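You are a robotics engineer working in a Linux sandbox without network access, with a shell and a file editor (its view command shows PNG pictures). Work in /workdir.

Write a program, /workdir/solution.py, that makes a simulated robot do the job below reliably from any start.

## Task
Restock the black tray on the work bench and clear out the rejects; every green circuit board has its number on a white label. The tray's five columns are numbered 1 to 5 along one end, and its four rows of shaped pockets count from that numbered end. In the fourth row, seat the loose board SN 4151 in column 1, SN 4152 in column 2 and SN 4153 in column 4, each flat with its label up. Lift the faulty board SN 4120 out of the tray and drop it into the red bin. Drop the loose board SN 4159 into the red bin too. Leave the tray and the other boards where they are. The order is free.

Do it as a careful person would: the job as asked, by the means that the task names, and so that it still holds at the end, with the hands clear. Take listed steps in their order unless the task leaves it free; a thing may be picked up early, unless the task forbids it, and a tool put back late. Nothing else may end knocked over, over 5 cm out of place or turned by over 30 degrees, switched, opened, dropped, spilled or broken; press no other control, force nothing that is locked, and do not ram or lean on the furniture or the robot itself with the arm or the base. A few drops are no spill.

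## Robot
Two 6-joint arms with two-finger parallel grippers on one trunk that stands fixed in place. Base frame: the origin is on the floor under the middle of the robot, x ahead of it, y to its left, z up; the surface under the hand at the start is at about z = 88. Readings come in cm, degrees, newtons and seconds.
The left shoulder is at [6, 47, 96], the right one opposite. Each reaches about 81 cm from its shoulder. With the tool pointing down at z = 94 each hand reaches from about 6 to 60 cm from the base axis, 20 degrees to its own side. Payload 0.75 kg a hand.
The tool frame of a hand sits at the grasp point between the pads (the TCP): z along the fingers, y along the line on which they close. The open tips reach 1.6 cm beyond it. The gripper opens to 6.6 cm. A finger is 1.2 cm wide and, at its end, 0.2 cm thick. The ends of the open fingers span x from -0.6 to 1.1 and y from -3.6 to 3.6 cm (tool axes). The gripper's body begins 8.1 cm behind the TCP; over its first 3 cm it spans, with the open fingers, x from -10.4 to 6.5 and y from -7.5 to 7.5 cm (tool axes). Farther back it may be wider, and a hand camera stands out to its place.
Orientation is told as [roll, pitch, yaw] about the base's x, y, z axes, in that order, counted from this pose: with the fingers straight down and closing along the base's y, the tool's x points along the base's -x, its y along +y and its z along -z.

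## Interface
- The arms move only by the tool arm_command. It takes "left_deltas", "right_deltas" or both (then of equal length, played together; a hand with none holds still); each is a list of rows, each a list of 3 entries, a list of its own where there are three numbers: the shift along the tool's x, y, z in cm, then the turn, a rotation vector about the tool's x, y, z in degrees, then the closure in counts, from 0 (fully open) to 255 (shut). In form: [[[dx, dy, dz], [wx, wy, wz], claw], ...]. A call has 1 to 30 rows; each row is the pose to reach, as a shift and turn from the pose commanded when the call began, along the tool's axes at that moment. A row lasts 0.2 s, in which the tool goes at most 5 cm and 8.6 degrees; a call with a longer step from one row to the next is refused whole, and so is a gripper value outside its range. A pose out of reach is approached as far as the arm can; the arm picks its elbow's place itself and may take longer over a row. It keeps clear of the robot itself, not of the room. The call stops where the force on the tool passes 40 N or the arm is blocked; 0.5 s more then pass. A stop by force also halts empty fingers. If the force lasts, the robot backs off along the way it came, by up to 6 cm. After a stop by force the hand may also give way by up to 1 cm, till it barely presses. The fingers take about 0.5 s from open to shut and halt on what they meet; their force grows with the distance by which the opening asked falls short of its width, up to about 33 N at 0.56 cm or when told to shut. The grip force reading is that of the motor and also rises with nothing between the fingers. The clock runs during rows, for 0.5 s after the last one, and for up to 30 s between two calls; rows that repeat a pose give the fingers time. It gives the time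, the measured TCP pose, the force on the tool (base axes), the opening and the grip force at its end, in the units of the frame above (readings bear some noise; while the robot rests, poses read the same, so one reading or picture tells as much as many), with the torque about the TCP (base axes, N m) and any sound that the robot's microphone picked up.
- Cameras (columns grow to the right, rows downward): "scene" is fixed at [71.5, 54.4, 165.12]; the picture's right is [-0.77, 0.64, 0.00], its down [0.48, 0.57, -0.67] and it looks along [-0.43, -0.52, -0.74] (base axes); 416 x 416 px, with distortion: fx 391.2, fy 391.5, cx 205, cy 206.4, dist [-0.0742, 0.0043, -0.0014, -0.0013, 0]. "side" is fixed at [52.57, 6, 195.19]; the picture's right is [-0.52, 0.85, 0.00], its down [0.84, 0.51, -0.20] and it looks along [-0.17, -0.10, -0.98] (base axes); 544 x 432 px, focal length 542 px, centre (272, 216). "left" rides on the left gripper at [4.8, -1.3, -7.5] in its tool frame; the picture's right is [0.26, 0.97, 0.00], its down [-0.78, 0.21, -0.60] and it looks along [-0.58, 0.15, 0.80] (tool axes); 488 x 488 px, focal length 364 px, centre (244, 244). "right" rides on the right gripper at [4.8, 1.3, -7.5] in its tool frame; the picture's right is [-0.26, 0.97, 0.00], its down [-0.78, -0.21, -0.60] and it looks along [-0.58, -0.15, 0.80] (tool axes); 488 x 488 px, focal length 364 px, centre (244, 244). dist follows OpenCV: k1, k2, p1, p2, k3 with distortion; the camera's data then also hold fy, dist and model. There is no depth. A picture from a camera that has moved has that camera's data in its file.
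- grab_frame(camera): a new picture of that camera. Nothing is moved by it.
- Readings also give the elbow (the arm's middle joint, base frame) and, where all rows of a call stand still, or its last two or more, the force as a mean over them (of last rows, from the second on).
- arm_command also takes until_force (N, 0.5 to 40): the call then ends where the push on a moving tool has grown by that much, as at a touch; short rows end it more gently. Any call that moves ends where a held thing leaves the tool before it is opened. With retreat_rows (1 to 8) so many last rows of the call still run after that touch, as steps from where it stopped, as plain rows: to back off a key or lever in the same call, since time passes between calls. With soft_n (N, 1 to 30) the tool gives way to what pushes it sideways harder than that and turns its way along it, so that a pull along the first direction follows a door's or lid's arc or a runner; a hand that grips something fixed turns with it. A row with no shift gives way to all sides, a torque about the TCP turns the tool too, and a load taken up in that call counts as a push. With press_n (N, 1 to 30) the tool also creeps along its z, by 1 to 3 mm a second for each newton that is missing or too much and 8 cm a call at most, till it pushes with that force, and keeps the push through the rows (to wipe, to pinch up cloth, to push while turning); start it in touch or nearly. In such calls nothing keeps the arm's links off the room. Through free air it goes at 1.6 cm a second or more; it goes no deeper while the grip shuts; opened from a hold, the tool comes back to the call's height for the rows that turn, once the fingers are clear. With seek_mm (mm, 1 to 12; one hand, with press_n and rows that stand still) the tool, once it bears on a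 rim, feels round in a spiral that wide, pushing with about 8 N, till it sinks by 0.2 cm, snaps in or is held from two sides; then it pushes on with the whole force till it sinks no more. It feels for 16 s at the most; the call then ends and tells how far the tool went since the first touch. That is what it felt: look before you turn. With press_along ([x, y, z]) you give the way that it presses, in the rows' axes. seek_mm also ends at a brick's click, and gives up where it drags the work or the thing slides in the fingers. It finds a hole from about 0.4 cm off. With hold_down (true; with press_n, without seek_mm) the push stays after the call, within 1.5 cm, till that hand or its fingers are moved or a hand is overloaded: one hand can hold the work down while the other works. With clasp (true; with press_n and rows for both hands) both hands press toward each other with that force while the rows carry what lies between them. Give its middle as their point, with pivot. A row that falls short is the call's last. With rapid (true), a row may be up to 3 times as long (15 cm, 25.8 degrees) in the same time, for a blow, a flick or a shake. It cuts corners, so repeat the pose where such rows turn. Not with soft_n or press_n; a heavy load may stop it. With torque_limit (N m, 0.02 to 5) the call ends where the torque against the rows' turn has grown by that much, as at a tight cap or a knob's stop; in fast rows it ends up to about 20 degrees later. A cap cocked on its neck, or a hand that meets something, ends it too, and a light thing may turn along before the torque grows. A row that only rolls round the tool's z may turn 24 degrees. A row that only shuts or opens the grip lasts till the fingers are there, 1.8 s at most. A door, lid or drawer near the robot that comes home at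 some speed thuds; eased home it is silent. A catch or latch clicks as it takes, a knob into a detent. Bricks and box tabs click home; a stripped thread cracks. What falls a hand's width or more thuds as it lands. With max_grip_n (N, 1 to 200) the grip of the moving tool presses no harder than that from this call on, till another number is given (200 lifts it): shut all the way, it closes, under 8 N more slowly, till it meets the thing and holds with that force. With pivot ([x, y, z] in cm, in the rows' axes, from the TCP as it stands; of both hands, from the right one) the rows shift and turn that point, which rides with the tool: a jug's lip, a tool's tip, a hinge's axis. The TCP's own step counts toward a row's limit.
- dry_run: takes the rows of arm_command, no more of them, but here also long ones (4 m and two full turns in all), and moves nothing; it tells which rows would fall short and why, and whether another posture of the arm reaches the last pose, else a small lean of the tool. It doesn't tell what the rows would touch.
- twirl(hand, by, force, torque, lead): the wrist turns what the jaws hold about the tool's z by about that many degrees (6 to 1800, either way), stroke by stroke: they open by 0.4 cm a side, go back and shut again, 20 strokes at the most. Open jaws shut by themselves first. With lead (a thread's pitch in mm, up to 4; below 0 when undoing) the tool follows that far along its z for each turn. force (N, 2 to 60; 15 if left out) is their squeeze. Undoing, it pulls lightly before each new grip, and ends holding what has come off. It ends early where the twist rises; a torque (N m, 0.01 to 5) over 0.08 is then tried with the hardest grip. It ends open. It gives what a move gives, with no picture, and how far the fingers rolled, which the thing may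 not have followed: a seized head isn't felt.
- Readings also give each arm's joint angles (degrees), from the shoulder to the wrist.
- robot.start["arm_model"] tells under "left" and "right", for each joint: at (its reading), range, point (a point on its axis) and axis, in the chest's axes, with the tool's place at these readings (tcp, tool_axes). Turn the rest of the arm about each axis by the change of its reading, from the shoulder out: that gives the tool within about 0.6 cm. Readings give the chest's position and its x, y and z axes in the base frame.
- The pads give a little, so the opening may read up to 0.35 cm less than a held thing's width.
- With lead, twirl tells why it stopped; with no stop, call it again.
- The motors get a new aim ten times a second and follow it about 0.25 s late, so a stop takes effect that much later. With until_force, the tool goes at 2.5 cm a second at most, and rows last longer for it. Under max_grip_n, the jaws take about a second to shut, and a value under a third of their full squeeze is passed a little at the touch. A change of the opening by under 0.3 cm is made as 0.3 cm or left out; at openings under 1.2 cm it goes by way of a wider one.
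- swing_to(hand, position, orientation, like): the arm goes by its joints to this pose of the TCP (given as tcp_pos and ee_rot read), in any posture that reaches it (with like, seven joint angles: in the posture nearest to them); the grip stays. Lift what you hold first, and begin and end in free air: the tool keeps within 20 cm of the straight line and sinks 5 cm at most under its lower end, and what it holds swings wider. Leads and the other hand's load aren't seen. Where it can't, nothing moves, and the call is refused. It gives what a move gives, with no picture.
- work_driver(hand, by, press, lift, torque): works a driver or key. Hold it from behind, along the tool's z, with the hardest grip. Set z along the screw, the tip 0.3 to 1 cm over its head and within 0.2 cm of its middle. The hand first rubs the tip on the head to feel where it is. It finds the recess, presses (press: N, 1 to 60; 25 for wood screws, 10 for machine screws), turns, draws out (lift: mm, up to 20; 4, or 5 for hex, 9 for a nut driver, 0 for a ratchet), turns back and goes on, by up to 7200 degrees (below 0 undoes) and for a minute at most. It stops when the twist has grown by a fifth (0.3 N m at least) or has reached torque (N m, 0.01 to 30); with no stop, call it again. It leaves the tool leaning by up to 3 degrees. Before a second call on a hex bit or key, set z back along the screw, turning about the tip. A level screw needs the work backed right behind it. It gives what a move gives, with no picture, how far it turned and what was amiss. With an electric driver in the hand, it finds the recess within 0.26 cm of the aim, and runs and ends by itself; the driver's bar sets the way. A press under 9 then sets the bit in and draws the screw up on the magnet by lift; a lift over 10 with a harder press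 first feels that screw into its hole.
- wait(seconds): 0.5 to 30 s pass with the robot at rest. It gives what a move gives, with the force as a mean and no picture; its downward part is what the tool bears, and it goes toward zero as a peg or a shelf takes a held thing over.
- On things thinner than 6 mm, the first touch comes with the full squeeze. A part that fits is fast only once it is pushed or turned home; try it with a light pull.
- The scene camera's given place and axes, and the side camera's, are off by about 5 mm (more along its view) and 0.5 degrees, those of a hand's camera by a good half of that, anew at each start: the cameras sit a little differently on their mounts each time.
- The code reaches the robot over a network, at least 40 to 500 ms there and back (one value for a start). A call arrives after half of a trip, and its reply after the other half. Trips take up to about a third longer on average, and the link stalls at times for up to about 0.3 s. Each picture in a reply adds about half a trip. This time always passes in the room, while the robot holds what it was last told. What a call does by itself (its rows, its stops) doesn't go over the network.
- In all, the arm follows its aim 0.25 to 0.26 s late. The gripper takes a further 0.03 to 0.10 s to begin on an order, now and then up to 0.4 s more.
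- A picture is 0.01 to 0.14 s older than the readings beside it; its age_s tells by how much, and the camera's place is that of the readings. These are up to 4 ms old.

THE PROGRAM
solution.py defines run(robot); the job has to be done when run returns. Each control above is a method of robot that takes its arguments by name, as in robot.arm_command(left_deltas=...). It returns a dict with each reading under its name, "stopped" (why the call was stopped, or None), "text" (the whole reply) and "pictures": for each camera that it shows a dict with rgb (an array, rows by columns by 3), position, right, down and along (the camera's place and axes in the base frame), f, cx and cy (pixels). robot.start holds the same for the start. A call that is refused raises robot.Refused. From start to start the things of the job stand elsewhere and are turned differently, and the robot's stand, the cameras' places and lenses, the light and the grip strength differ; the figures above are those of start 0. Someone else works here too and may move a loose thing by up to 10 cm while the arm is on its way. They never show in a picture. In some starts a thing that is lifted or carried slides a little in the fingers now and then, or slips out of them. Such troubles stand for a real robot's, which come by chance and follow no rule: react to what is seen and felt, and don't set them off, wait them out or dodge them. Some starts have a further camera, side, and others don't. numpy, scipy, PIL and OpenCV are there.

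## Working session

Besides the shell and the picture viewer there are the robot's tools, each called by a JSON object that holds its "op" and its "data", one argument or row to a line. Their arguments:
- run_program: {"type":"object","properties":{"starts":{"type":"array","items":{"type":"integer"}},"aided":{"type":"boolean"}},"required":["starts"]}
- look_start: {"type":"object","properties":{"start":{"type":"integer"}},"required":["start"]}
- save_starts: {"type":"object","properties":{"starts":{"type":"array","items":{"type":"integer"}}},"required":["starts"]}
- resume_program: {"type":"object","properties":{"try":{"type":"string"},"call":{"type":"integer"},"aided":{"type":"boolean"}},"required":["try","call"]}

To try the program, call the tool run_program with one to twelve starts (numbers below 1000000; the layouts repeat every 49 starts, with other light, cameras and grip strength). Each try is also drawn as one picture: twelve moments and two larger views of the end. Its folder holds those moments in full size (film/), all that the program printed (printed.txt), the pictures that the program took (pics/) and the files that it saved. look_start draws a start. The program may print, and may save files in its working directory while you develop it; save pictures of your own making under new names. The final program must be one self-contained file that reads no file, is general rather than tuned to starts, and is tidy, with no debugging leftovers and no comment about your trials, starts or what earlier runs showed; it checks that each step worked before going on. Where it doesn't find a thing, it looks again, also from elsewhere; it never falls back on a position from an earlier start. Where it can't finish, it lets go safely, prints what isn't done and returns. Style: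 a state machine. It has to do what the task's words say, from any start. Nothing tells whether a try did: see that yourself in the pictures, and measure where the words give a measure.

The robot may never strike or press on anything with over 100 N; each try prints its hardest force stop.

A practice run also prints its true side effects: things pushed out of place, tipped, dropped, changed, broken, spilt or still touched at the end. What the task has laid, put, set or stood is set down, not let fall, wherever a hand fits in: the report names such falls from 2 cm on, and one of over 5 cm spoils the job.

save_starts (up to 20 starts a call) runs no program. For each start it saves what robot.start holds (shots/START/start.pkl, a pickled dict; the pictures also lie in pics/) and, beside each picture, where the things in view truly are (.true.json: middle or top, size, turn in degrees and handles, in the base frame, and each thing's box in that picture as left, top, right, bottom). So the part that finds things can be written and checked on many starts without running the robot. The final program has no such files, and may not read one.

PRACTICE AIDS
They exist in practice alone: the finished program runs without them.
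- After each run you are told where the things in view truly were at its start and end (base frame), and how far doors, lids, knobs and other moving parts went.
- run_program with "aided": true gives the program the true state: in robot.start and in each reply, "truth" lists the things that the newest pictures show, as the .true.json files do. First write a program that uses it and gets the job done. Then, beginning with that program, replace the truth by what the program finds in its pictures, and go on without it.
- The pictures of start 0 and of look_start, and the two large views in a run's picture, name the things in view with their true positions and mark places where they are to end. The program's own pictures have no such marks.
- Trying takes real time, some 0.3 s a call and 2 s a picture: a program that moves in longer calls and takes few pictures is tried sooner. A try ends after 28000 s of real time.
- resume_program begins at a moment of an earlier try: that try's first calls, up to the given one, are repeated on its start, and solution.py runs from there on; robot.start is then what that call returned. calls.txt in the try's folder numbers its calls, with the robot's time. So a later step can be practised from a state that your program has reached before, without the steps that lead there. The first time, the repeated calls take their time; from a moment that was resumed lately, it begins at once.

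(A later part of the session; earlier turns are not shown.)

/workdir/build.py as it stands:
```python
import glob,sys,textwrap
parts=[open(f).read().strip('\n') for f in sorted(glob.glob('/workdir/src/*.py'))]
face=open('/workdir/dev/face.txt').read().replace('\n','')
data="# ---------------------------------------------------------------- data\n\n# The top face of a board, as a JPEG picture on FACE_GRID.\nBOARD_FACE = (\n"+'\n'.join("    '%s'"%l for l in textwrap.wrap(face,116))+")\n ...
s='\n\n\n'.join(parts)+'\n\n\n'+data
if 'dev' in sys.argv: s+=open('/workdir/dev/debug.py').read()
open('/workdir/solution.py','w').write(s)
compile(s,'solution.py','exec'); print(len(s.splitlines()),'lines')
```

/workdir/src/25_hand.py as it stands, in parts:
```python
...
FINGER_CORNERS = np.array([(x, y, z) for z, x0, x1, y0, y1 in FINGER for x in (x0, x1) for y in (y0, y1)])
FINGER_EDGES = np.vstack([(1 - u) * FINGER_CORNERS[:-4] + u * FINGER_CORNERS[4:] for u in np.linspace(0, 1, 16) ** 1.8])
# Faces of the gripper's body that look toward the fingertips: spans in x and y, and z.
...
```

```bash
cd /workdir && sed -i 's/np.linspace(0, 1, 16) \*\* 1.8/np.r_[0:0.25:0.02, 0.3:1:7j]/' src/25_hand.py && python3 build.py dev && python3 dev/t23.py | cut -c1-3,150-
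```

```text
1875 lines
 0 | l -90 c 5.1 l  0 t 12 o2.75 a 0.04 r0.01 w0.7 | l -90 c 2.2 l  0 t  3 o2.60 a 0.16 r0.01 w3.3 0.4s
 4 | l -90 c 2.2 l -9 t  8 o2.92 a 0.01 r0.01 w0.9 | l -90 c 2.2 l  0 t  3 o2.60 a 0.16 r0.01 w3.3 0.4s
 5  l -90 c 7.7 l 13 t 10 o2.63 a 0.07 r0.06 w0.6 | l -90 c 2.2 l  0 t  3 o2.60 a 0.16 r0.01 w3.3 0.5s
 6  l -90 c 0.0 l  0 t  0 o2.91 a 0.00 r-0.00 w2.4 | l -90 c 2.9 l -4 t  0 o2.57 a 0.18 r0.06 w3.0 0.4s
10 | l -90 c 5.1 l  0 t 12 o2.75 a 0.04 r0.01 w0.7 | l -90 c 3.4 l -8 t  3 o2.58 a 0.16 r0.05 w2.5 1.7s
13 | l -90 c 3.5 l -6 t 10 o2.83 a 0.03 r0.02 w0.8 | l -90 c 2.2 l  0 t  3 o2.60 a 0.16 r0.01 w3.3 0.4s
14  | l -90 c 7.0 l -3 t 12 o2.63 a 0.06 r0.02 w0.7 | l -90 c 2.2 l -0 t  3 o2.62 a 0.17 r0.02 w3.3 0.5s
15 | l -90 c 5.1 l  0 t 12 o2.75 a 0.04 r0.01 w0.7 | l -90 c 2.2 l  0 t  3 o2.60 a 0.16 r0.01 w3.3 0.4s
23  | l   0 c 9.2 l  7 t  0 o4.75 a 0.00 r-0.00 w1.0 | l -90 c 2.2 l  0 t  3 o2.60 a 0.16 r0.01 w3.3 0.5s
31 | l -90 c 5.1 l  0 t 12 o2.75 a 0.04 r0.01 w0.7 | l -90 c 2.5 l -0 t -0 o2.58 a 0.19 r0.02 w3.2 1.7s
32  | l -90 c 0.0 l  0 t  0 o2.91 a 0.00 r-0.00 w2.8 | l -90 c 2.5 l -1 t  0 o2.58 a 0.19 r0.02 w3.2 0.4s
36 | l   0 c 9.1 l  6 t  0 o4.75 a 0.01 r0.00 w1.0 | l -90 c 2.2 l  0 t  3 o2.60 a 0.16 r0.01 w3.3 0.9s
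```

{"op": "run_program", "data": {
  "starts": [4,5,8,9,13,16,17,18,19,20,21,22]
}}

```text
start 4: the program ran to its end; ended at 530 s after 280 calls; force stops 0; side effects: none; picture: runs/010_start4/film.png
truly, at the start (base frame, cm): circuit board middle [45.9, -24.5, 88.7], turned 81.0 degrees; bench tray pocket D1 top [37.6, -11.6, 91.1], turned 90.0 degrees; circuit board middle [49.2, -34.0, 88.7], turned 71.0 degrees; bench tray pocket D2 top [37.6, -4.3, 91.1], turned 90.0 degrees; circuit board middle [47.0, 29.1, 88.7], turned 90.0 degrees; bench tray pocket D4 top [37.6, 10.4, 91.1], turned 90.0 degrees; circuit board middle [37.6, 17.8, 91.8], turned 90.0 degrees; rework bin middle [33.2, 37.0, 91.0], turned 108.0 degrees; circuit board middle [47.0, 38.1, 88.7], turned 90.0 degrees; circuit board middle [37.6, 3.1, 91.8], turned 90.0 degrees; circuit board middle [48.8, 17.8, 91.8], turned 90.0 degrees; circuit board middle [48.8, 10.5, 91.8], turned 90.0 degrees; circuit board middle [48.9, -4.3, 91.8], turned 90.0 degrees; circuit board middle [60.0, 17.8, 91.8], turned 90.0 degrees; tester power switch middle [59.7, 31.0, 96.6], turned to 0.0 degrees (shut 0.0, open 90.0); bench tray middle [55.0, 3.1, 91.7], turned 90.0 degrees
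truly, at the end (base frame, cm): circuit board middle [37.5, -11.7, 91.8], turned 90.0 degrees; bench tray pocket D1 top [37.5, -11.6, 91.1], turned 90.0 degrees; circuit board middle [37.6, -4.2, 91.8], turned 90.0 degrees; bench tray pocket D2 top [37.5, -4.2, 91.1], turned 90.0 degrees; circuit board middle [37.6, 10.5, 91.8], turned 90.0 degrees; bench tray pocket D4 top [37.5, 10.5, 91.1], turned 90.0 degrees; circuit board middle [33.0, 37.7, 90.4], turned -162.0 degrees; rework bin middle [33.2, 37.0, 91.0], turned 108.0 degrees; circuit board middle [33.6, 35.6, 89.1], turned 17.0 degrees; white near button middle [34.4, -48.0, 90.4], slid to -0.0 (shut 0.0, open 0.4); black far button middle [34.4, -53.0, 90.4], slid to -0.0 (shut 0.0, open 0.4); drive switch middle [44.5, -48.5, 90.9], turned to 0.0 degrees (shut 0.0, open 90.0); clamp switch middle [44.5, -56.0, 90.9], turned to 0.0 degrees (shut 0.0, open 90.0); red stop button middle [35.5, -64.5, 91.8], slid to 0.0 (shut 0.0, open 0.7); green start button middle [59.5, 49.0, 96.1], slid to -0.0 (shut 0.0, open 0.4); tester power switch middle [59.7, 31.0, 96.6], turned to 0.0 degrees (shut 0.0, open 90.0)
truly, parts that move: tester power switch turns from 0 (shut) to 90 (open) degrees: 0 at the start, 0 to 0 on the way, 0 at the end; green start button slides from 0 (shut) to 4 (open) mm: -0 at the start, -0 to -0 on the way, -0 at the end; white near button slides from 0 (shut) to 4 (open) mm: -0 at the start, -0 to -0 on the way, -0 at the end; drive switch turns from 0 (shut) to 90 (open) degrees: 0 at the start, 0 to 0 on the way, 0 at the end; black far button slides from 0 (shut) to 4 (open) mm: -0 at the start, -0 to -0 on the way, -0 at the end; clamp switch turns from 0 (shut) to 90 (open) degrees: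 0 at the start, 0 to 0 on the way, 0 at the end; red stop button slides from 0 (shut) to 7 (open) mm: 0 at the start, 0 to 0 on the way, 0 at the end
The job is done.
pics 83 calls 280 sim 530 real 703

start 5: the program ran to its end; ended at 849 s after 389 calls; force stops 0; side effects: none; picture: runs/010_start5/film.png
truly, at the start (base frame, cm): circuit board middle [47.1, -28.5, 88.7], turned -36.0 degrees; bench tray pocket D1 top [32.6, -14.9, 91.1], turned 90.0 degrees; circuit board middle [29.0, -35.2, 88.7], turned -105.0 degrees; bench tray pocket D2 top [32.6, -7.6, 91.2], turned 90.0 degrees; circuit board middle [42.0, 26.1, 88.7], turned 90.0 degrees; bench tray pocket D4 top [32.6, 7.1, 91.3], turned 90.0 degrees; circuit board middle [32.6, 14.6, 92.0], turned 90.0 degrees; rework bin middle [28.8, 31.7, 91.0], turned -101.0 degrees; circuit board middle [42.0, 35.1, 88.7], turned 90.0 degrees; circuit board middle [32.6, -0.1, 91.9], turned 89.0 degrees; circuit board middle [43.8, 14.6, 92.0], turned 90.0 degrees; circuit board middle [43.8, -7.4, 91.9], turned 90.0 degrees; circuit board middle [43.8, 7.2, 92.0], turned 90.0 degrees; tester power switch middle [54.7, 26.0, 96.6], turned to 0.0 degrees (shut 0.0, open 90.0); circuit board middle [55.0, 14.5, 92.0], turned 90.0 degrees; bench tray middle [50.0, -0.3, 91.9], turned 90.0 degrees
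truly, at the end (base frame, cm): circuit board middle [32.6, -14.8, 91.8], turned 90.0 degrees; bench tray pocket D1 top [32.5, -15.0, 91.1], turned 90.0 degrees; circuit board middle [32.6, -7.6, 91.9], turned 89.0 degrees; bench tray pocket D2 top [32.5, -7.6, 91.2], turned 90.0 degrees; circuit board middle [32.6, 7.2, 92.0], turned 90.0 degrees; bench tray pocket D4 top [32.5, 7.1, 91.3], turned 90.0 degrees; circuit board middle [28.8, 30.3, 90.2], turned -11.0 degrees; rework bin middle [28.8, 31.7, 91.0], turned -101.0 degrees; circuit board middle [30.0, 30.9, 89.1], turned -14.0 degrees; white near button middle [29.4, -53.0, 90.4], slid to -0.0 (shut 0.0, open 0.4); drive switch middle [39.5, -53.5, 90.9], turned to 0.0 degrees (shut 0.0, open 90.0); black far button middle [29.4, -58.0, 90.4], slid to -0.0 (shut 0.0, open 0.4); green start button middle [54.5, 44.0, 96.1], slid to -0.0 (shut 0.0, open 0.4); clamp switch middle [39.5, -61.0, 90.9], turned to 0.0 degrees (shut 0.0, open 90.0); tester power switch middle [54.7, 26.0, 96.6], turned to 0.0 degrees (shut 0.0, open 90.0); circuit board middle [43.7, 14.5, 92.0], turned 90.0 degrees
truly, parts that move: tester power switch turns from 0 (shut) to 90 (open) degrees: 0 at the start, 0 to 0 on the way, 0 at the end; green start button slides from 0 (shut) to 4 (open) mm: -0 at the start, -0 to -0 on the way, -0 at the end; white near button slides from 0 (shut) to 4 (open) mm: -0 at the start, -0 to -0 on the way, -0 at the end; drive switch turns from 0 (shut) to 90 (open) degrees: 0 at the start, 0 to 0 on the way, 0 at the end; black far button slides from 0 (shut) to 4 (open) mm: -0 at the start, -0 to -0 on the way, -0 at the end; clamp switch turns from 0 (shut) to 90 (open) degrees: 0 at the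 start, 0 to 0 on the way, 0 at the end
Setback in carry_to_pocket: the right arm was stopped: stopped in row 10 (right hand): the held thing left the tool; the commanded pose is now the measured one
Setback in approach: the board is no longer where it was
Setback in insert: the board does not go into the pocket
Setback in take: something is in the left hand's way
The job is done.
pics 108 calls 389 sim 848 real 1086

start 8: the program ran to its end; ended at 672 s after 294 calls; force stops 0; side effects: none; picture: runs/010_start8/film.png
truly, at the start (base frame, cm): circuit board middle [43.1, -29.3, 88.7], turned -96.0 degrees; bench tray pocket D1 top [32.6, -17.2, 91.1], turned 90.0 degrees; circuit board middle [39.4, -41.5, 88.7], turned -67.0 degrees; bench tray pocket D2 top [32.6, -9.9, 91.1], turned 90.0 degrees; circuit board middle [42.0, 23.5, 88.7], turned 90.0 degrees; bench tray pocket D4 top [32.6, 4.8, 91.1], turned 90.0 degrees; circuit board middle [32.6, 12.2, 91.8], turned 90.0 degrees; rework bin middle [29.5, 28.5, 91.0], turned -90.0 degrees; circuit board middle [42.0, 32.5, 88.7], turned 90.0 degrees; circuit board middle [32.6, -2.5, 91.8], turned 90.0 degrees; circuit board middle [43.9, -9.9, 91.8], turned 90.0 degrees; circuit board middle [43.8, 12.2, 91.8], turned 90.0 degrees; circuit board middle [43.8, 4.9, 91.8], turned 90.0 degrees; tester power switch middle [54.7, 26.0, 96.6], turned to 0.0 degrees (shut 0.0, open 90.0); circuit board middle [55.0, 12.2, 91.8], turned 90.0 degrees; bench tray middle [50.0, -2.5, 91.7], turned 90.0 degrees
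truly, at the end (base frame, cm): circuit board middle [32.5, -17.2, 91.8], turned 89.0 degrees; bench tray pocket D1 top [32.5, -17.2, 91.1], turned 90.0 degrees; circuit board middle [32.5, -9.9, 91.8], turned 89.0 degrees; bench tray pocket D2 top [32.5, -9.9, 91.1], turned 90.0 degrees; circuit board middle [32.6, 4.9, 91.8], turned 90.0 degrees; bench tray pocket D4 top [32.5, 4.8, 91.1], turned 90.0 degrees; circuit board middle [31.7, 29.4, 89.9], turned 177.0 degrees; rework bin middle [29.5, 28.5, 91.0], turned -90.0 degrees; circuit board middle [29.1, 27.1, 89.1], turned 1.0 degrees; white near button middle [29.4, -53.0, 90.4], slid to -0.0 (shut 0.0, open 0.4); drive switch middle [39.5, -53.5, 90.9], turned to 0.0 degrees (shut 0.0, open 90.0); black far button middle [29.4, -58.0, 90.4], slid to -0.0 (shut 0.0, open 0.4); green start button middle [54.5, 44.0, 96.1], slid to -0.0 (shut 0.0, open 0.4); clamp switch middle [39.5, -61.0, 90.9], turned to 0.0 degrees (shut 0.0, open 90.0); tester power switch middle [54.7, 26.0, 96.6], turned to 0.0 degrees (shut 0.0, open 90.0); red stop button middle [30.5, -69.5, 91.8], slid to 0.0 (shut 0.0, open 0.7)
truly, parts that move: tester power switch turns from 0 (shut) to 90 (open) degrees: 0 at the start, 0 to 0 on the way, 0 at the end; green start button slides from 0 (shut) to 4 (open) mm: -0 at the start, -0 to -0 on the way, -0 at the end; white near button slides from 0 (shut) to 4 (open) mm: -0 at the start, -0 to -0 on the way, -0 at the end; drive switch turns from 0 (shut) to 90 (open) degrees: 0 at the start, 0 to 0 on the way, 0 at the end; black far button slides from 0 (shut) to 4 (open) mm: -0 at the start, -0 to -0 on the way, -0 at the end; clamp switch turns from 0 (shut) to 90 (open) degrees: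 0 at the start, 0 to 0 on the way, 0 at the end; red stop button slides from 0 (shut) to 7 (open) mm: 0 at the start, 0 to 0 on the way, 0 at the end
The job is done.
pics 85 calls 294 sim 672 real 842

start 9: the program ran to its end; ended at 560 s after 298 calls; force stops 0; side effects: none; picture: runs/010_start9/film.png
truly, at the start (base frame, cm): circuit board middle [43.0, -30.6, 88.7], turned 90.0 degrees; bench tray pocket D1 top [32.6, -19.3, 91.1], turned 90.0 degrees; circuit board middle [30.8, -40.5, 88.7], turned 92.0 degrees; bench tray pocket D2 top [32.6, -12.0, 91.1], turned 90.0 degrees; circuit board middle [42.0, 21.4, 88.7], turned 90.0 degrees; bench tray pocket D4 top [32.6, 2.7, 91.1], turned 90.0 degrees; circuit board middle [32.6, 10.1, 91.8], turned 90.0 degrees; rework bin middle [29.5, 26.4, 91.0], turned -90.0 degrees; circuit board middle [42.0, 30.4, 88.7], turned 90.0 degrees; circuit board middle [32.6, -4.6, 91.8], turned 90.0 degrees; circuit board middle [43.8, 10.1, 91.8], turned 90.0 degrees; circuit board middle [43.8, 2.8, 91.8], turned 90.0 degrees; circuit board middle [43.8, -12.0, 91.8], turned 90.0 degrees; circuit board middle [55.0, 10.1, 91.8], turned 90.0 degrees; bench tray middle [50.0, -4.6, 91.7], turned 90.0 degrees; circuit board middle [55.0, 2.8, 91.8], turned 90.0 degrees
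truly, at the end (base frame, cm): circuit board middle [32.6, -19.3, 91.8], turned 89.0 degrees; bench tray pocket D1 top [32.5, -19.4, 91.1], turned 90.0 degrees; circuit board middle [32.6, -12.0, 91.8], turned 90.0 degrees; bench tray pocket D2 top [32.5, -12.0, 91.1], turned 90.0 degrees; circuit board middle [32.6, 2.7, 91.8], turned 90.0 degrees; bench tray pocket D4 top [32.5, 2.7, 91.1], turned 90.0 degrees; circuit board middle [29.3, 24.8, 90.2], turned -1.0 degrees; rework bin middle [29.5, 26.4, 91.0], turned -90.0 degrees; circuit board middle [29.8, 25.2, 89.1], turned -2.0 degrees; white near button middle [29.4, -53.0, 90.4], slid to -0.0 (shut 0.0, open 0.4); drive switch middle [39.5, -53.5, 90.9], turned to 0.0 degrees (shut 0.0, open 90.0); black far button middle [29.4, -58.0, 90.4], slid to -0.0 (shut 0.0, open 0.4); green start button middle [54.5, 44.0, 96.1], slid to -0.0 (shut 0.0, open 0.4); clamp switch middle [39.5, -61.0, 90.9], turned to 0.0 degrees (shut 0.0, open 90.0); tester power switch middle [54.7, 26.0, 96.6], turned to 0.0 degrees (shut 0.0, open 90.0); red stop button middle [30.5, -69.5, 91.8], slid to 0.0 (shut 0.0, open 0.7)
truly, parts that move: tester power switch turns from 0 (shut) to 90 (open) degrees: 0 at the start, 0 to 0 on the way, 0 at the end; green start button slides from 0 (shut) to 4 (open) mm: -0 at the start, -0 to -0 on the way, -0 at the end; white near button slides from 0 (shut) to 4 (open) mm: -0 at the start, -0 to -0 on the way, -0 at the end; drive switch turns from 0 (shut) to 90 (open) degrees: 0 at the start, 0 to 0 on the way, 0 at the end; black far button slides from 0 (shut) to 4 (open) mm: -0 at the start, -0 to -0 on the way, -0 at the end; clamp switch turns from 0 (shut) to 90 (open) degrees: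 0 at the start, 0 to 0 on the way, 0 at the end; red stop button slides from 0 (shut) to 7 (open) mm: 0 at the start, 0 to 0 on the way, 0 at the end
Setback in take: the board has moved
Setback in take: something is in the left hand's way
The job is done.
pics 93 calls 298 sim 560 real 768

start 13: the program ran to its end; ended at 617 s after 306 calls; force stops 0; side effects: none; picture: runs/010_start13/film.png
truly, at the start (base frame, cm): circuit board middle [43.0, -29.6, 88.7], turned 90.0 degrees; bench tray pocket D1 top [32.6, -18.3, 91.1], turned 90.0 degrees; circuit board middle [43.0, -39.3, 88.7], turned 110.0 degrees; bench tray pocket D2 top [32.6, -11.0, 91.1], turned 90.0 degrees; circuit board middle [42.0, 22.4, 88.7], turned 90.0 degrees; bench tray pocket D4 top [32.6, 3.7, 91.1], turned 90.0 degrees; circuit board middle [32.6, 11.1, 91.8], turned 90.0 degrees; rework bin middle [28.7, 30.4, 91.0], turned -77.0 degrees; circuit board middle [42.0, 31.4, 88.7], turned 90.0 degrees; circuit board middle [32.6, -3.6, 91.8], turned 90.0 degrees; circuit board middle [43.8, 11.1, 91.8], turned 90.0 degrees; circuit board middle [43.8, -11.0, 91.8], turned 90.0 degrees; circuit board middle [43.8, 3.8, 91.8], turned 90.0 degrees; bench tray middle [50.0, -3.6, 91.7], turned 90.0 degrees; circuit board middle [55.0, 11.1, 91.8], turned 90.0 degrees; tester power switch middle [54.7, 26.0, 96.6], turned to 0.0 degrees (shut 0.0, open 90.0)
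truly, at the end (base frame, cm): circuit board middle [32.7, -18.3, 91.8], turned 90.0 degrees; bench tray pocket D1 top [32.6, -18.3, 91.1], turned 90.0 degrees; circuit board middle [32.7, -10.9, 91.8], turned 90.0 degrees; bench tray pocket D2 top [32.6, -11.0, 91.1], turned 90.0 degrees; circuit board middle [32.7, 3.6, 91.8], turned 90.0 degrees; bench tray pocket D4 top [32.6, 3.7, 91.1], turned 90.0 degrees; circuit board middle [28.5, 31.4, 90.4], turned -166.0 degrees; rework bin middle [28.7, 30.4, 91.0], turned -77.0 degrees; circuit board middle [28.8, 28.9, 89.1], turned 13.0 degrees; white near button middle [29.4, -53.0, 90.4], slid to -0.0 (shut 0.0, open 0.4); drive switch middle [39.5, -53.5, 90.9], turned to 0.0 degrees (shut 0.0, open 90.0); black far button middle [29.4, -58.0, 90.4], slid to -0.0 (shut 0.0, open 0.4); green start button middle [54.5, 44.0, 96.1], slid to -0.0 (shut 0.0, open 0.4); clamp switch middle [39.5, -61.0, 90.9], turned to 0.0 degrees (shut 0.0, open 90.0); tester power switch middle [54.7, 26.0, 96.6], turned to 0.0 degrees (shut 0.0, open 90.0); red stop button middle [30.5, -69.5, 91.8], slid to 0.0 (shut 0.0, open 0.7)
truly, parts that move: tester power switch turns from 0 (shut) to 90 (open) degrees: 0 at the start, 0 to 0 on the way, 0 at the end; green start button slides from 0 (shut) to 4 (open) mm: -0 at the start, -0 to -0 on the way, -0 at the end; white near button slides from 0 (shut) to 4 (open) mm: -0 at the start, -0 to -0 on the way, -0 at the end; drive switch turns from 0 (shut) to 90 (open) degrees: 0 at the start, 0 to 0 on the way, 0 at the end; black far button slides from 0 (shut) to 4 (open) mm: -0 at the start, -0 to -0 on the way, -0 at the end; clamp switch turns from 0 (shut) to 90 (open) degrees: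 0 at the start, 0 to 0 on the way, 0 at the end; red stop button slides from 0 (shut) to 7 (open) mm: 0 at the start, 0 to 0 on the way, 0 at the end
The job is done.
pics 87 calls 306 sim 617 real 801

start 16: the program ran to its end; ended at 703 s after 352 calls; force stops 2, the hardest at 40 N; side effects: none; picture: runs/010_start16/film.png
truly, at the start (base frame, cm): circuit board middle [43.0, -31.0, 88.7], turned 90.0 degrees; bench tray pocket D1 top [32.6, -19.7, 91.1], turned 90.0 degrees; circuit board middle [29.6, -48.0, 88.7], turned -165.0 degrees; bench tray pocket D2 top [32.6, -12.4, 91.2], turned 90.0 degrees; circuit board middle [42.0, 21.0, 88.7], turned 90.0 degrees; bench tray pocket D4 top [32.6, 2.3, 91.3], turned 90.0 degrees; circuit board middle [32.6, 9.6, 92.0], turned 90.0 degrees; rework bin middle [29.1, 35.2, 91.0], turned -85.0 degrees; circuit board middle [42.0, 30.0, 88.7], turned 90.0 degrees; circuit board middle [32.6, -5.0, 91.9], turned 90.0 degrees; circuit board middle [43.8, 9.6, 92.0], turned 90.0 degrees; circuit board middle [43.9, -12.4, 91.9], turned 90.0 degrees; circuit board middle [43.8, 2.3, 92.0], turned 90.0 degrees; bench tray middle [50.0, -5.1, 91.9], turned 90.0 degrees; tester power switch middle [54.7, 21.0, 96.6], turned to 0.0 degrees (shut 0.0, open 90.0); circuit board middle [55.0, 9.6, 92.0], turned 90.0 degrees
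truly, at the end (base frame, cm): circuit board middle [32.7, -19.9, 91.8], turned 90.0 degrees; bench tray pocket D1 top [32.6, -19.8, 91.1], turned 90.0 degrees; circuit board middle [32.7, -12.5, 91.9], turned 90.0 degrees; bench tray pocket D2 top [32.6, -12.5, 91.2], turned 90.0 degrees; circuit board middle [32.7, 2.3, 92.0], turned 90.0 degrees; bench tray pocket D4 top [32.6, 2.2, 91.3], turned 90.0 degrees; circuit board middle [31.3, 35.9, 89.9], turned -176.0 degrees; rework bin middle [29.1, 35.2, 91.0], turned -85.0 degrees; circuit board middle [29.0, 33.8, 89.1], turned 6.0 degrees; white near button middle [29.4, -58.0, 90.4], slid to -0.0 (shut 0.0, open 0.4); drive switch middle [39.5, -58.5, 90.9], turned to 0.0 degrees (shut 0.0, open 90.0); green start button middle [54.5, 39.0, 96.1], slid to -0.0 (shut 0.0, open 0.4); black far button middle [29.4, -63.0, 90.4], slid to -0.0 (shut 0.0, open 0.4); clamp switch middle [39.5, -66.0, 90.9], turned to 0.0 degrees (shut 0.0, open 90.0); tester power switch middle [54.7, 21.0, 96.6], turned to 0.0 degrees (shut 0.0, open 90.0); circuit board middle [43.8, -12.5, 91.9], turned 90.0 degrees
truly, parts that move: tester power switch turns from 0 (shut) to 90 (open) degrees: 0 at the start, 0 to 0 on the way, 0 at the end; green start button slides from 0 (shut) to 4 (open) mm: -0 at the start, -0 to -0 on the way, -0 at the end; white near button slides from 0 (shut) to 4 (open) mm: -0 at the start, -0 to -0 on the way, -0 at the end; drive switch turns from 0 (shut) to 90 (open) degrees: 0 at the start, 0 to 0 on the way, 0 at the end; black far button slides from 0 (shut) to 4 (open) mm: -0 at the start, -0 to -0 on the way, -0 at the end; clamp switch turns from 0 (shut) to 90 (open) degrees: 0 at the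 start, 0 to 0 on the way, 0 at the end; red stop button slides from 0 (shut) to 7 (open) mm: 0 at the start, 0 to 0 on the way, 0 at the end
Setback in take: the right arm was stopped: stopped in row 2 (right hand): the force on the tool passed its limit at 40 N (the readings are from after the stop); the commanded pose is now the measured one
Setback in take: the right arm was stopped: stopped in row 4 (right hand): the force on the tool passed its limit at 40 N (the readings are from after the stop); the commanded pose is now the measured one
The job is done.
pics 97 calls 352 sim 703 real 870

start 17: the program ran to its end; ended at 545 s after 275 calls; force stops 0; side effects: none; picture: runs/010_start17/film.png
truly, at the start (base frame, cm): circuit board middle [44.7, -30.6, 88.7], turned -90.0 degrees; bench tray pocket D1 top [32.6, -18.8, 91.1], turned 90.0 degrees; circuit board middle [31.4, -31.5, 88.7], turned 93.0 degrees; bench tray pocket D2 top [32.6, -11.5, 91.1], turned 90.0 degrees; circuit board middle [42.0, 21.9, 88.7], turned 90.0 degrees; bench tray pocket D4 top [32.6, 3.2, 91.1], turned 90.0 degrees; circuit board middle [32.6, 10.6, 91.8], turned 90.0 degrees; rework bin middle [29.5, 26.9, 91.0], turned -90.0 degrees; circuit board middle [42.0, 30.9, 88.7], turned 90.0 degrees; circuit board middle [32.6, -4.1, 91.8], turned 90.0 degrees; circuit board middle [43.9, -11.5, 91.8], turned 90.0 degrees; circuit board middle [43.8, 10.6, 91.8], turned 90.0 degrees; circuit board middle [43.8, 3.3, 91.8], turned 90.0 degrees; bench tray middle [50.0, -4.1, 91.7], turned 90.0 degrees; circuit board middle [55.0, 10.6, 91.8], turned 90.0 degrees; tester power switch middle [54.7, 26.0, 96.6], turned to 0.0 degrees (shut 0.0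, open 90.0)
truly, at the end (base frame, cm): circuit board middle [32.6, -18.8, 91.8], turned 90.0 degrees; bench tray pocket D1 top [32.6, -18.8, 91.1], turned 90.0 degrees; circuit board middle [32.6, -11.5, 91.8], turned 89.0 degrees; bench tray pocket D2 top [32.6, -11.5, 91.1], turned 90.0 degrees; circuit board middle [32.7, 3.2, 91.8], turned 90.0 degrees; bench tray pocket D4 top [32.6, 3.2, 91.1], turned 90.0 degrees; circuit board middle [29.2, 27.5, 90.3], turned 179.0 degrees; rework bin middle [29.5, 26.9, 91.0], turned -90.0 degrees; circuit board middle [29.3, 25.4, 89.1], turned 0.0 degrees; white near button middle [29.4, -53.0, 90.4], slid to -0.0 (shut 0.0, open 0.4); drive switch middle [39.5, -53.5, 90.9], turned to 0.0 degrees (shut 0.0, open 90.0); green start button middle [54.5, 44.0, 96.1], slid to -0.0 (shut 0.0, open 0.4); black far button middle [29.4, -58.0, 90.4], slid to -0.0 (shut 0.0, open 0.4); clamp switch middle [39.5, -61.0, 90.9], turned to 0.0 degrees (shut 0.0, open 90.0); tester power switch middle [54.7, 26.0, 96.6], turned to 0.0 degrees (shut 0.0, open 90.0); red stop button middle [30.5, -69.5, 91.8], slid to 0.0 (shut 0.0, open 0.7)
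truly, parts that move: tester power switch turns from 0 (shut) to 90 (open) degrees: 0 at the start, 0 to 0 on the way, 0 at the end; green start button slides from 0 (shut) to 4 (open) mm: -0 at the start, -0 to -0 on the way, -0 at the end; white near button slides from 0 (shut) to 4 (open) mm: -0 at the start, -0 to -0 on the way, -0 at the end; drive switch turns from 0 (shut) to 90 (open) degrees: 0 at the start, 0 to 0 on the way, 0 at the end; black far button slides from 0 (shut) to 4 (open) mm: -0 at the start, -0 to -0 on the way, -0 at the end; clamp switch turns from 0 (shut) to 90 (open) degrees: 0 at the start, 0 to 0 on the way, 0 at the end; red stop button slides from 0 (shut) to 7 (open) mm: 0 at the start, 0 to 0 on the way, 0 at the end
The job is done.
pics 82 calls 275 sim 544 real 715

start 18: the program ran to its end; ended at 770 s after 310 calls; force stops 0; side effects: none; picture: runs/010_start18/film.png
truly, at the start (base frame, cm): circuit board middle [40.0, -33.0, 88.7], turned 85.0 degrees; bench tray pocket D1 top [36.0, -21.7, 91.1], turned 90.0 degrees; circuit board middle [44.8, -43.0, 88.7], turned -56.0 degrees; bench tray pocket D2 top [36.0, -14.4, 91.1], turned 90.0 degrees; circuit board middle [45.4, 19.0, 88.7], turned 90.0 degrees; bench tray pocket D4 top [36.0, 0.3, 91.1], turned 90.0 degrees; circuit board middle [36.0, 7.7, 91.8], turned 90.0 degrees; rework bin middle [29.5, 29.8, 91.0], turned 176.0 degrees; circuit board middle [45.4, 28.0, 88.7], turned 90.0 degrees; circuit board middle [36.0, -7.0, 91.8], turned 90.0 degrees; circuit board middle [47.2, -14.4, 91.8], turned 90.0 degrees; circuit board middle [47.2, 7.7, 91.8], turned 90.0 degrees; circuit board middle [47.2, 0.4, 91.8], turned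 90.0 degrees; bench tray middle [53.4, -7.0, 91.7], turned 90.0 degrees; circuit board middle [58.4, -21.7, 91.8], turned 89.0 degrees; circuit board middle [58.4, -7.0, 91.8], turned 90.0 degrees
truly, at the end (base frame, cm): circuit board middle [35.9, -21.7, 91.8], turned 90.0 degrees; bench tray pocket D1 top [35.9, -21.7, 91.1], turned 90.0 degrees; circuit board middle [36.1, -14.3, 91.8], turned 90.0 degrees; bench tray pocket D2 top [35.9, -14.4, 91.1], turned 90.0 degrees; circuit board middle [36.0, 0.2, 91.8], turned 90.0 degrees; bench tray pocket D4 top [35.9, 0.3, 91.1], turned 90.0 degrees; circuit board middle [31.3, 22.8, 90.2], turned 89.0 degrees; rework bin middle [30.2, 23.0, 91.0], turned 178.0 degrees; circuit board middle [31.2, 22.6, 89.1], turned 90.0 degrees; white near button middle [29.4, -53.0, 90.4], slid to -0.0 (shut 0.0, open 0.4); drive switch middle [39.5, -53.5, 90.9], turned to 0.0 degrees (shut 0.0, open 90.0); green start button middle [54.5, 44.0, 96.1], slid to -0.0 (shut 0.0, open 0.4); black far button middle [29.4, -58.0, 90.4], slid to -0.0 (shut 0.0, open 0.4); clamp switch middle [39.5, -61.0, 90.9], turned to 0.0 degrees (shut 0.0, open 90.0); tester power switch middle [54.7, 26.0, 96.6], turned to 0.0 degrees (shut 0.0, open 90.0); red stop button middle [30.5, -69.5, 91.8], slid to 0.0 (shut 0.0, open 0.7)
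truly, parts that move: tester power switch turns from 0 (shut) to 90 (open) degrees: 0 at the start, 0 to 0 on the way, 0 at the end; green start button slides from 0 (shut) to 4 (open) mm: -0 at the start, -0 to -0 on the way, -0 at the end; white near button slides from 0 (shut) to 4 (open) mm: -0 at the start, -0 to -0 on the way, -0 at the end; drive switch turns from 0 (shut) to 90 (open) degrees: 0 at the start, 0 to 0 on the way, 0 at the end; black far button slides from 0 (shut) to 4 (open) mm: -0 at the start, -0 to -0 on the way, -0 at the end; clamp switch turns from 0 (shut) to 90 (open) degrees: 0 at the start, 0 to 0 on the way, 0 at the end; red stop button slides from 0 (shut) to 7 (open) mm: 0 at the start, 0 to 0 on the way, 0 at the end
Setback in insert: the board does not go into the pocket
The job is done.
pics 92 calls 310 sim 769 real 924

start 19: the program ran to its end; ended at 612 s after 277 calls; force stops 0; side effects: none; picture: runs/010_start19/film.png
truly, at the start (base frame, cm): circuit board middle [50.9, -36.6, 88.7], turned -86.0 degrees; bench tray pocket D1 top [37.6, -23.9, 91.1], turned 90.0 degrees; circuit board middle [39.3, -37.8, 88.7], turned -142.0 degrees; bench tray pocket D2 top [37.6, -16.6, 91.1], turned 90.0 degrees; circuit board middle [47.0, 16.8, 88.7], turned 90.0 degrees; bench tray pocket D4 top [37.6, -1.9, 91.1], turned 90.0 degrees; circuit board middle [37.6, 5.5, 91.8], turned 90.0 degrees; rework bin middle [34.5, 21.8, 91.0], turned -90.0 degrees; circuit board middle [47.0, 25.8, 88.7], turned 90.0 degrees; circuit board middle [37.6, -9.2, 91.8], turned 90.0 degrees; circuit board middle [48.8, -16.6, 91.8], turned 90.0 degrees; circuit board middle [48.8, 5.5, 91.8], turned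 90.0 degrees; circuit board middle [48.8, -1.8, 91.8], turned 90.0 degrees; bench tray middle [55.0, -9.2, 91.7], turned 90.0 degrees; circuit board middle [60.0, -9.2, 91.8], turned 90.0 degrees; circuit board middle [60.0, -23.9, 91.8], turned 89.0 degrees
truly, at the end (base frame, cm): circuit board middle [37.5, -23.8, 91.8], turned 89.0 degrees; bench tray pocket D1 top [37.5, -23.9, 91.1], turned 90.0 degrees; circuit board middle [37.6, -16.6, 91.8], turned 90.0 degrees; bench tray pocket D2 top [37.5, -16.6, 91.1], turned 90.0 degrees; circuit board middle [37.6, -1.9, 91.8], turned 89.0 degrees; bench tray pocket D4 top [37.5, -1.9, 91.1], turned 90.0 degrees; circuit board middle [34.7, 22.8, 90.3], turned 179.0 degrees; rework bin middle [34.5, 21.8, 91.0], turned -90.0 degrees; circuit board middle [34.3, 20.7, 89.1], turned -1.0 degrees; white near button middle [34.4, -53.0, 90.4], slid to -0.0 (shut 0.0, open 0.4); black far button middle [34.4, -58.0, 90.4], slid to -0.0 (shut 0.0, open 0.4); drive switch middle [44.5, -53.5, 90.9], turned to 0.0 degrees (shut 0.0, open 90.0); clamp switch middle [44.5, -61.0, 90.9], turned to 0.0 degrees (shut 0.0, open 90.0); green start button middle [59.5, 44.0, 96.1], slid to -0.0 (shut 0.0, open 0.4); red stop button middle [35.5, -69.5, 91.8], slid to 0.0 (shut 0.0, open 0.7); circuit board middle [48.7, -16.6, 91.8], turned 90.0 degrees
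truly, parts that move: tester power switch turns from 0 (shut) to 90 (open) degrees: 0 at the start, 0 to 0 on the way, 0 at the end; green start button slides from 0 (shut) to 4 (open) mm: -0 at the start, -0 to -0 on the way, -0 at the end; white near button slides from 0 (shut) to 4 (open) mm: -0 at the start, -0 to -0 on the way, -0 at the end; black far button slides from 0 (shut) to 4 (open) mm: -0 at the start, -0 to -0 on the way, -0 at the end; drive switch turns from 0 (shut) to 90 (open) degrees: 0 at the start, 0 to 0 on the way, 0 at the end; clamp switch turns from 0 (shut) to 90 (open) degrees: 0 at the start, 0 to 0 on the way, 0 at the end; red stop button slides from 0 (shut) to 7 (open) mm: 0 at the start, 0 to 0 on the way, 0 at the end
The job is done.
pics 81 calls 277 sim 612 real 775

start 20: the program ran to its end; ended at 918 s after 411 calls; force stops 0; side effects: none; picture: runs/010_start20/film.png
truly, at the start (base frame, cm): circuit board middle [39.7, -32.4, 88.7], turned 100.0 degrees; bench tray pocket D1 top [32.6, -21.0, 91.1], turned 90.0 degrees; circuit board middle [41.0, -45.3, 88.7], turned -109.0 degrees; bench tray pocket D2 top [32.6, -13.6, 91.1], turned 90.0 degrees; circuit board middle [42.0, 19.9, 88.7], turned 90.0 degrees; bench tray pocket D4 top [32.6, 1.1, 91.1], turned 90.0 degrees; circuit board middle [32.6, 8.5, 91.8], turned 90.0 degrees; rework bin middle [29.5, 24.9, 91.0], turned -90.0 degrees; circuit board middle [42.0, 28.9, 88.7], turned 90.0 degrees; circuit board middle [32.6, -6.2, 91.8], turned 89.0 degrees; circuit board middle [43.8, 8.5, 91.8], turned 90.0 degrees; circuit board middle [43.8, -13.6, 91.8], turned 90.0 degrees; circuit board middle [43.8, 1.2, 91.8], turned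 90.0 degrees; tester power switch middle [54.7, 21.0, 96.6], turned to 0.0 degrees (shut 0.0, open 90.0); bench tray middle [50.0, -6.3, 91.7], turned 90.0 degrees; circuit board middle [55.0, 8.5, 91.8], turned 90.0 degrees
truly, at the end (base frame, cm): circuit board middle [32.5, -20.9, 91.8], turned 89.0 degrees; bench tray pocket D1 top [32.5, -21.0, 91.1], turned 90.0 degrees; circuit board middle [32.6, -13.6, 91.8], turned 89.0 degrees; bench tray pocket D2 top [32.5, -13.6, 91.1], turned 90.0 degrees; circuit board middle [32.6, 1.1, 91.8], turned 90.0 degrees; bench tray pocket D4 top [32.6, 1.1, 91.1], turned 90.0 degrees; circuit board middle [29.6, 25.5, 90.3], turned 180.0 degrees; rework bin middle [29.5, 24.9, 91.0], turned -90.0 degrees; circuit board middle [29.3, 23.8, 89.1], turned 0.0 degrees; white near button middle [29.4, -58.0, 90.4], slid to -0.0 (shut 0.0, open 0.4); drive switch middle [39.5, -58.5, 90.9], turned to 0.0 degrees (shut 0.0, open 90.0); green start button middle [54.5, 39.0, 96.1], slid to -0.0 (shut 0.0, open 0.4); black far button middle [29.4, -63.0, 90.4], slid to -0.0 (shut 0.0, open 0.4); clamp switch middle [39.5, -66.0, 90.9], turned to 0.0 degrees (shut 0.0, open 90.0); tester power switch middle [54.7, 21.0, 96.6], turned to 0.0 degrees (shut 0.0, open 90.0); circuit board middle [54.9, -20.9, 91.8], turned 89.0 degrees
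truly, parts that move: tester power switch turns from 0 (shut) to 90 (open) degrees: 0 at the start, 0 to 0 on the way, 0 at the end; green start button slides from 0 (shut) to 4 (open) mm: -0 at the start, -0 to -0 on the way, -0 at the end; white near button slides from 0 (shut) to 4 (open) mm: -0 at the start, -0 to -0 on the way, -0 at the end; drive switch turns from 0 (shut) to 90 (open) degrees: 0 at the start, 0 to 0 on the way, 0 at the end; black far button slides from 0 (shut) to 4 (open) mm: -0 at the start, -0 to -0 on the way, -0 at the end; clamp switch turns from 0 (shut) to 90 (open) degrees: 0 at the start, 0 to 0 on the way, 0 at the end; red stop button slides from 0 (shut) to 7 (open) mm: 0 at the start, 0 to 0 on the way, 0 at the end
Setback in lift: the left arm was stopped: stopped in row 7 (left hand): the held thing left the tool; the commanded pose is now the measured one
Setback in carry_to_bin: the left arm was stopped: stopped in row 12 (left hand): the held thing left the tool; the commanded pose is now the measured one
Setback in prepare: the bin is not in sight
Setback in prepare: the bin is not in sight
The job is done.
pics 127 calls 411 sim 918 real 1155

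start 21: the program ran to its end; ended at 541 s after 258 calls; force stops 0; side effects: none; picture: runs/010_start21/film.png
truly, at the start (base frame, cm): circuit board middle [50.8, -23.0, 88.7], turned 90.0 degrees; bench tray pocket D1 top [40.4, -11.7, 91.1], turned 90.0 degrees; circuit board middle [37.0, -30.6, 88.7], turned 50.0 degrees; bench tray pocket D2 top [40.4, -4.4, 91.1], turned 90.0 degrees; circuit board middle [49.8, 29.0, 88.7], turned 90.0 degrees; bench tray pocket D4 top [40.4, 10.3, 91.1], turned 90.0 degrees; circuit board middle [40.4, 17.7, 91.8], turned 90.0 degrees; rework bin middle [37.3, 34.0, 91.0], turned -90.0 degrees; circuit board middle [49.8, 38.0, 88.7], turned 90.0 degrees; circuit board middle [40.4, 3.0, 91.8], turned 90.0 degrees; circuit board middle [51.7, -4.4, 91.8], turned 90.0 degrees; circuit board middle [51.6, 10.4, 91.8], turned 90.0 degrees; circuit board middle [51.6, 17.7, 91.8], turned 90.0 degrees; bench tray middle [57.8, 3.0, 91.7], turned 90.0 degrees; circuit board middle [62.8, -11.7, 91.8], turned 89.0 degrees; circuit board middle [62.8, 3.0, 91.8], turned 90.0 degrees
truly, at the end (base frame, cm): circuit board middle [40.3, -11.7, 91.8], turned 90.0 degrees; bench tray pocket D1 top [40.3, -11.7, 91.1], turned 90.0 degrees; circuit board middle [40.3, -4.3, 91.8], turned 90.0 degrees; bench tray pocket D2 top [40.3, -4.4, 91.1], turned 90.0 degrees; circuit board middle [40.3, 10.3, 91.8], turned 90.0 degrees; bench tray pocket D4 top [40.3, 10.3, 91.1], turned 90.0 degrees; circuit board middle [37.3, 34.9, 90.3], turned -180.0 degrees; rework bin middle [37.3, 34.0, 91.0], turned -90.0 degrees; circuit board middle [36.9, 32.9, 89.1], turned 0.0 degrees; white near button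 middle [39.4, -43.0, 90.4], slid to -0.0 (shut 0.0, open 0.4); black far button middle [39.4, -48.0, 90.4], slid to -0.0 (shut 0.0, open 0.4); drive switch middle [49.5, -43.5, 90.9], turned to 0.0 degrees (shut 0.0, open 90.0); red stop button middle [40.5, -59.5, 91.8], slid to 0.0 (shut 0.0, open 0.7); clamp switch middle [49.5, -51.0, 90.9], turned to 0.0 degrees (shut 0.0, open 90.0); tester power switch middle [64.7, 36.0, 96.6], turned to 0.0 degrees (shut 0.0, open 90.0); circuit board middle [51.5, 17.7, 91.8], turned 90.0 degrees
truly, parts that move: tester power switch turns from 0 (shut) to 90 (open) degrees: 0 at the start, 0 to 0 on the way, 0 at the end; green start button slides from 0 (shut) to 4 (open) mm: -0 at the start, -0 to -0 on the way, -0 at the end; white near button slides from 0 (shut) to 4 (open) mm: -0 at the start, -0 to -0 on the way, -0 at the end; black far button slides from 0 (shut) to 4 (open) mm: -0 at the start, -0 to -0 on the way, -0 at the end; drive switch turns from 0 (shut) to 90 (open) degrees: 0 at the start, 0 to 0 on the way, 0 at the end; red stop button slides from 0 (shut) to 7 (open) mm: 0 at the start, 0 to 0 on the way, 0 at the end; clamp switch turns from 0 (shut) to 90 (open) degrees: 0 at the start, 0 to 0 on the way, 0 at the end
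The job is done.
pics 82 calls 258 sim 541 real 696

start 22: the program ran to its end; ended at 536 s after 266 calls; force stops 0; side effects: none; picture: runs/010_start22/film.png
truly, at the start (base frame, cm): circuit board middle [32.3, -28.5, 88.7], turned 100.0 degrees; bench tray pocket D1 top [32.6, -10.2, 91.1], turned 90.0 degrees; circuit board middle [39.7, -39.0, 88.7], turned 92.0 degrees; bench tray pocket D2 top [32.6, -2.9, 91.2], turned 90.0 degrees; circuit board middle [42.0, 30.5, 88.7], turned 90.0 degrees; bench tray pocket D4 top [32.6, 11.8, 91.3], turned 90.0 degrees; circuit board middle [32.6, 19.2, 92.0], turned 90.0 degrees; rework bin middle [29.5, 35.5, 91.0], turned -90.0 degrees; circuit board middle [42.0, 39.5, 88.7], turned 90.0 degrees; circuit board middle [43.8, 19.2, 92.0], turned 90.0 degrees; circuit board middle [43.8, 11.8, 92.0], turned 90.0 degrees; circuit board middle [32.6, 4.5, 91.9], turned 90.0 degrees; circuit board middle [43.9, -2.9, 91.9], turned 90.0 degrees; circuit board middle [54.9, 19.1, 92.0], turned 90.0 degrees; circuit board middle [55.0, 11.9, 92.0], turned 90.0 degrees; tester power switch middle [54.7, 31.0, 96.6], turned to 0.0 degrees (shut 0.0, open 90.0)
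truly, at the end (base frame, cm): circuit board middle [32.4, -10.2, 91.8], turned 90.0 degrees; bench tray pocket D1 top [32.4, -10.3, 91.1], turned 90.0 degrees; circuit board middle [32.5, -2.9, 91.9], turned 90.0 degrees; bench tray pocket D2 top [32.5, -2.9, 91.2], turned 90.0 degrees; circuit board middle [32.6, 11.8, 92.0], turned 90.0 degrees; bench tray pocket D4 top [32.5, 11.8, 91.3], turned 90.0 degrees; circuit board middle [29.6, 36.0, 90.3], turned 180.0 degrees; rework bin middle [29.5, 35.5, 91.0], turned -90.0 degrees; circuit board middle [29.6, 34.3, 89.1], turned -1.0 degrees; white near button middle [29.4, -48.0, 90.4], slid to -0.0 (shut 0.0, open 0.4); drive switch middle [39.5, -48.5, 90.9], turned to 0.0 degrees (shut 0.0, open 90.0); black far button middle [29.4, -53.0, 90.4], slid to -0.0 (shut 0.0, open 0.4); clamp switch middle [39.5, -56.0, 90.9], turned to 0.0 degrees (shut 0.0, open 90.0); green start button middle [54.5, 49.0, 96.1], slid to -0.0 (shut 0.0, open 0.4); tester power switch middle [54.7, 31.0, 96.6], turned to 0.0 degrees (shut 0.0, open 90.0); red stop button middle [30.5, -64.5, 91.8], slid to 0.0 (shut 0.0, open 0.7)
truly, parts that move: tester power switch turns from 0 (shut) to 90 (open) degrees: 0 at the start, 0 to 0 on the way, 0 at the end; green start button slides from 0 (shut) to 4 (open) mm: -0 at the start, -0 to -0 on the way, -0 at the end; white near button slides from 0 (shut) to 4 (open) mm: -0 at the start, -0 to -0 on the way, -0 at the end; drive switch turns from 0 (shut) to 90 (open) degrees: 0 at the start, 0 to 0 on the way, 0 at the end; black far button slides from 0 (shut) to 4 (open) mm: -0 at the start, -0 to -0 on the way, -0 at the end; clamp switch turns from 0 (shut) to 90 (open) degrees: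 0 at the start, 0 to 0 on the way, 0 at the end; red stop button slides from 0 (shut) to 7 (open) mm: 0 at the start, 0 to 0 on the way, 0 at the end
The job is done.
pics 81 calls 266 sim 536 real 697
```

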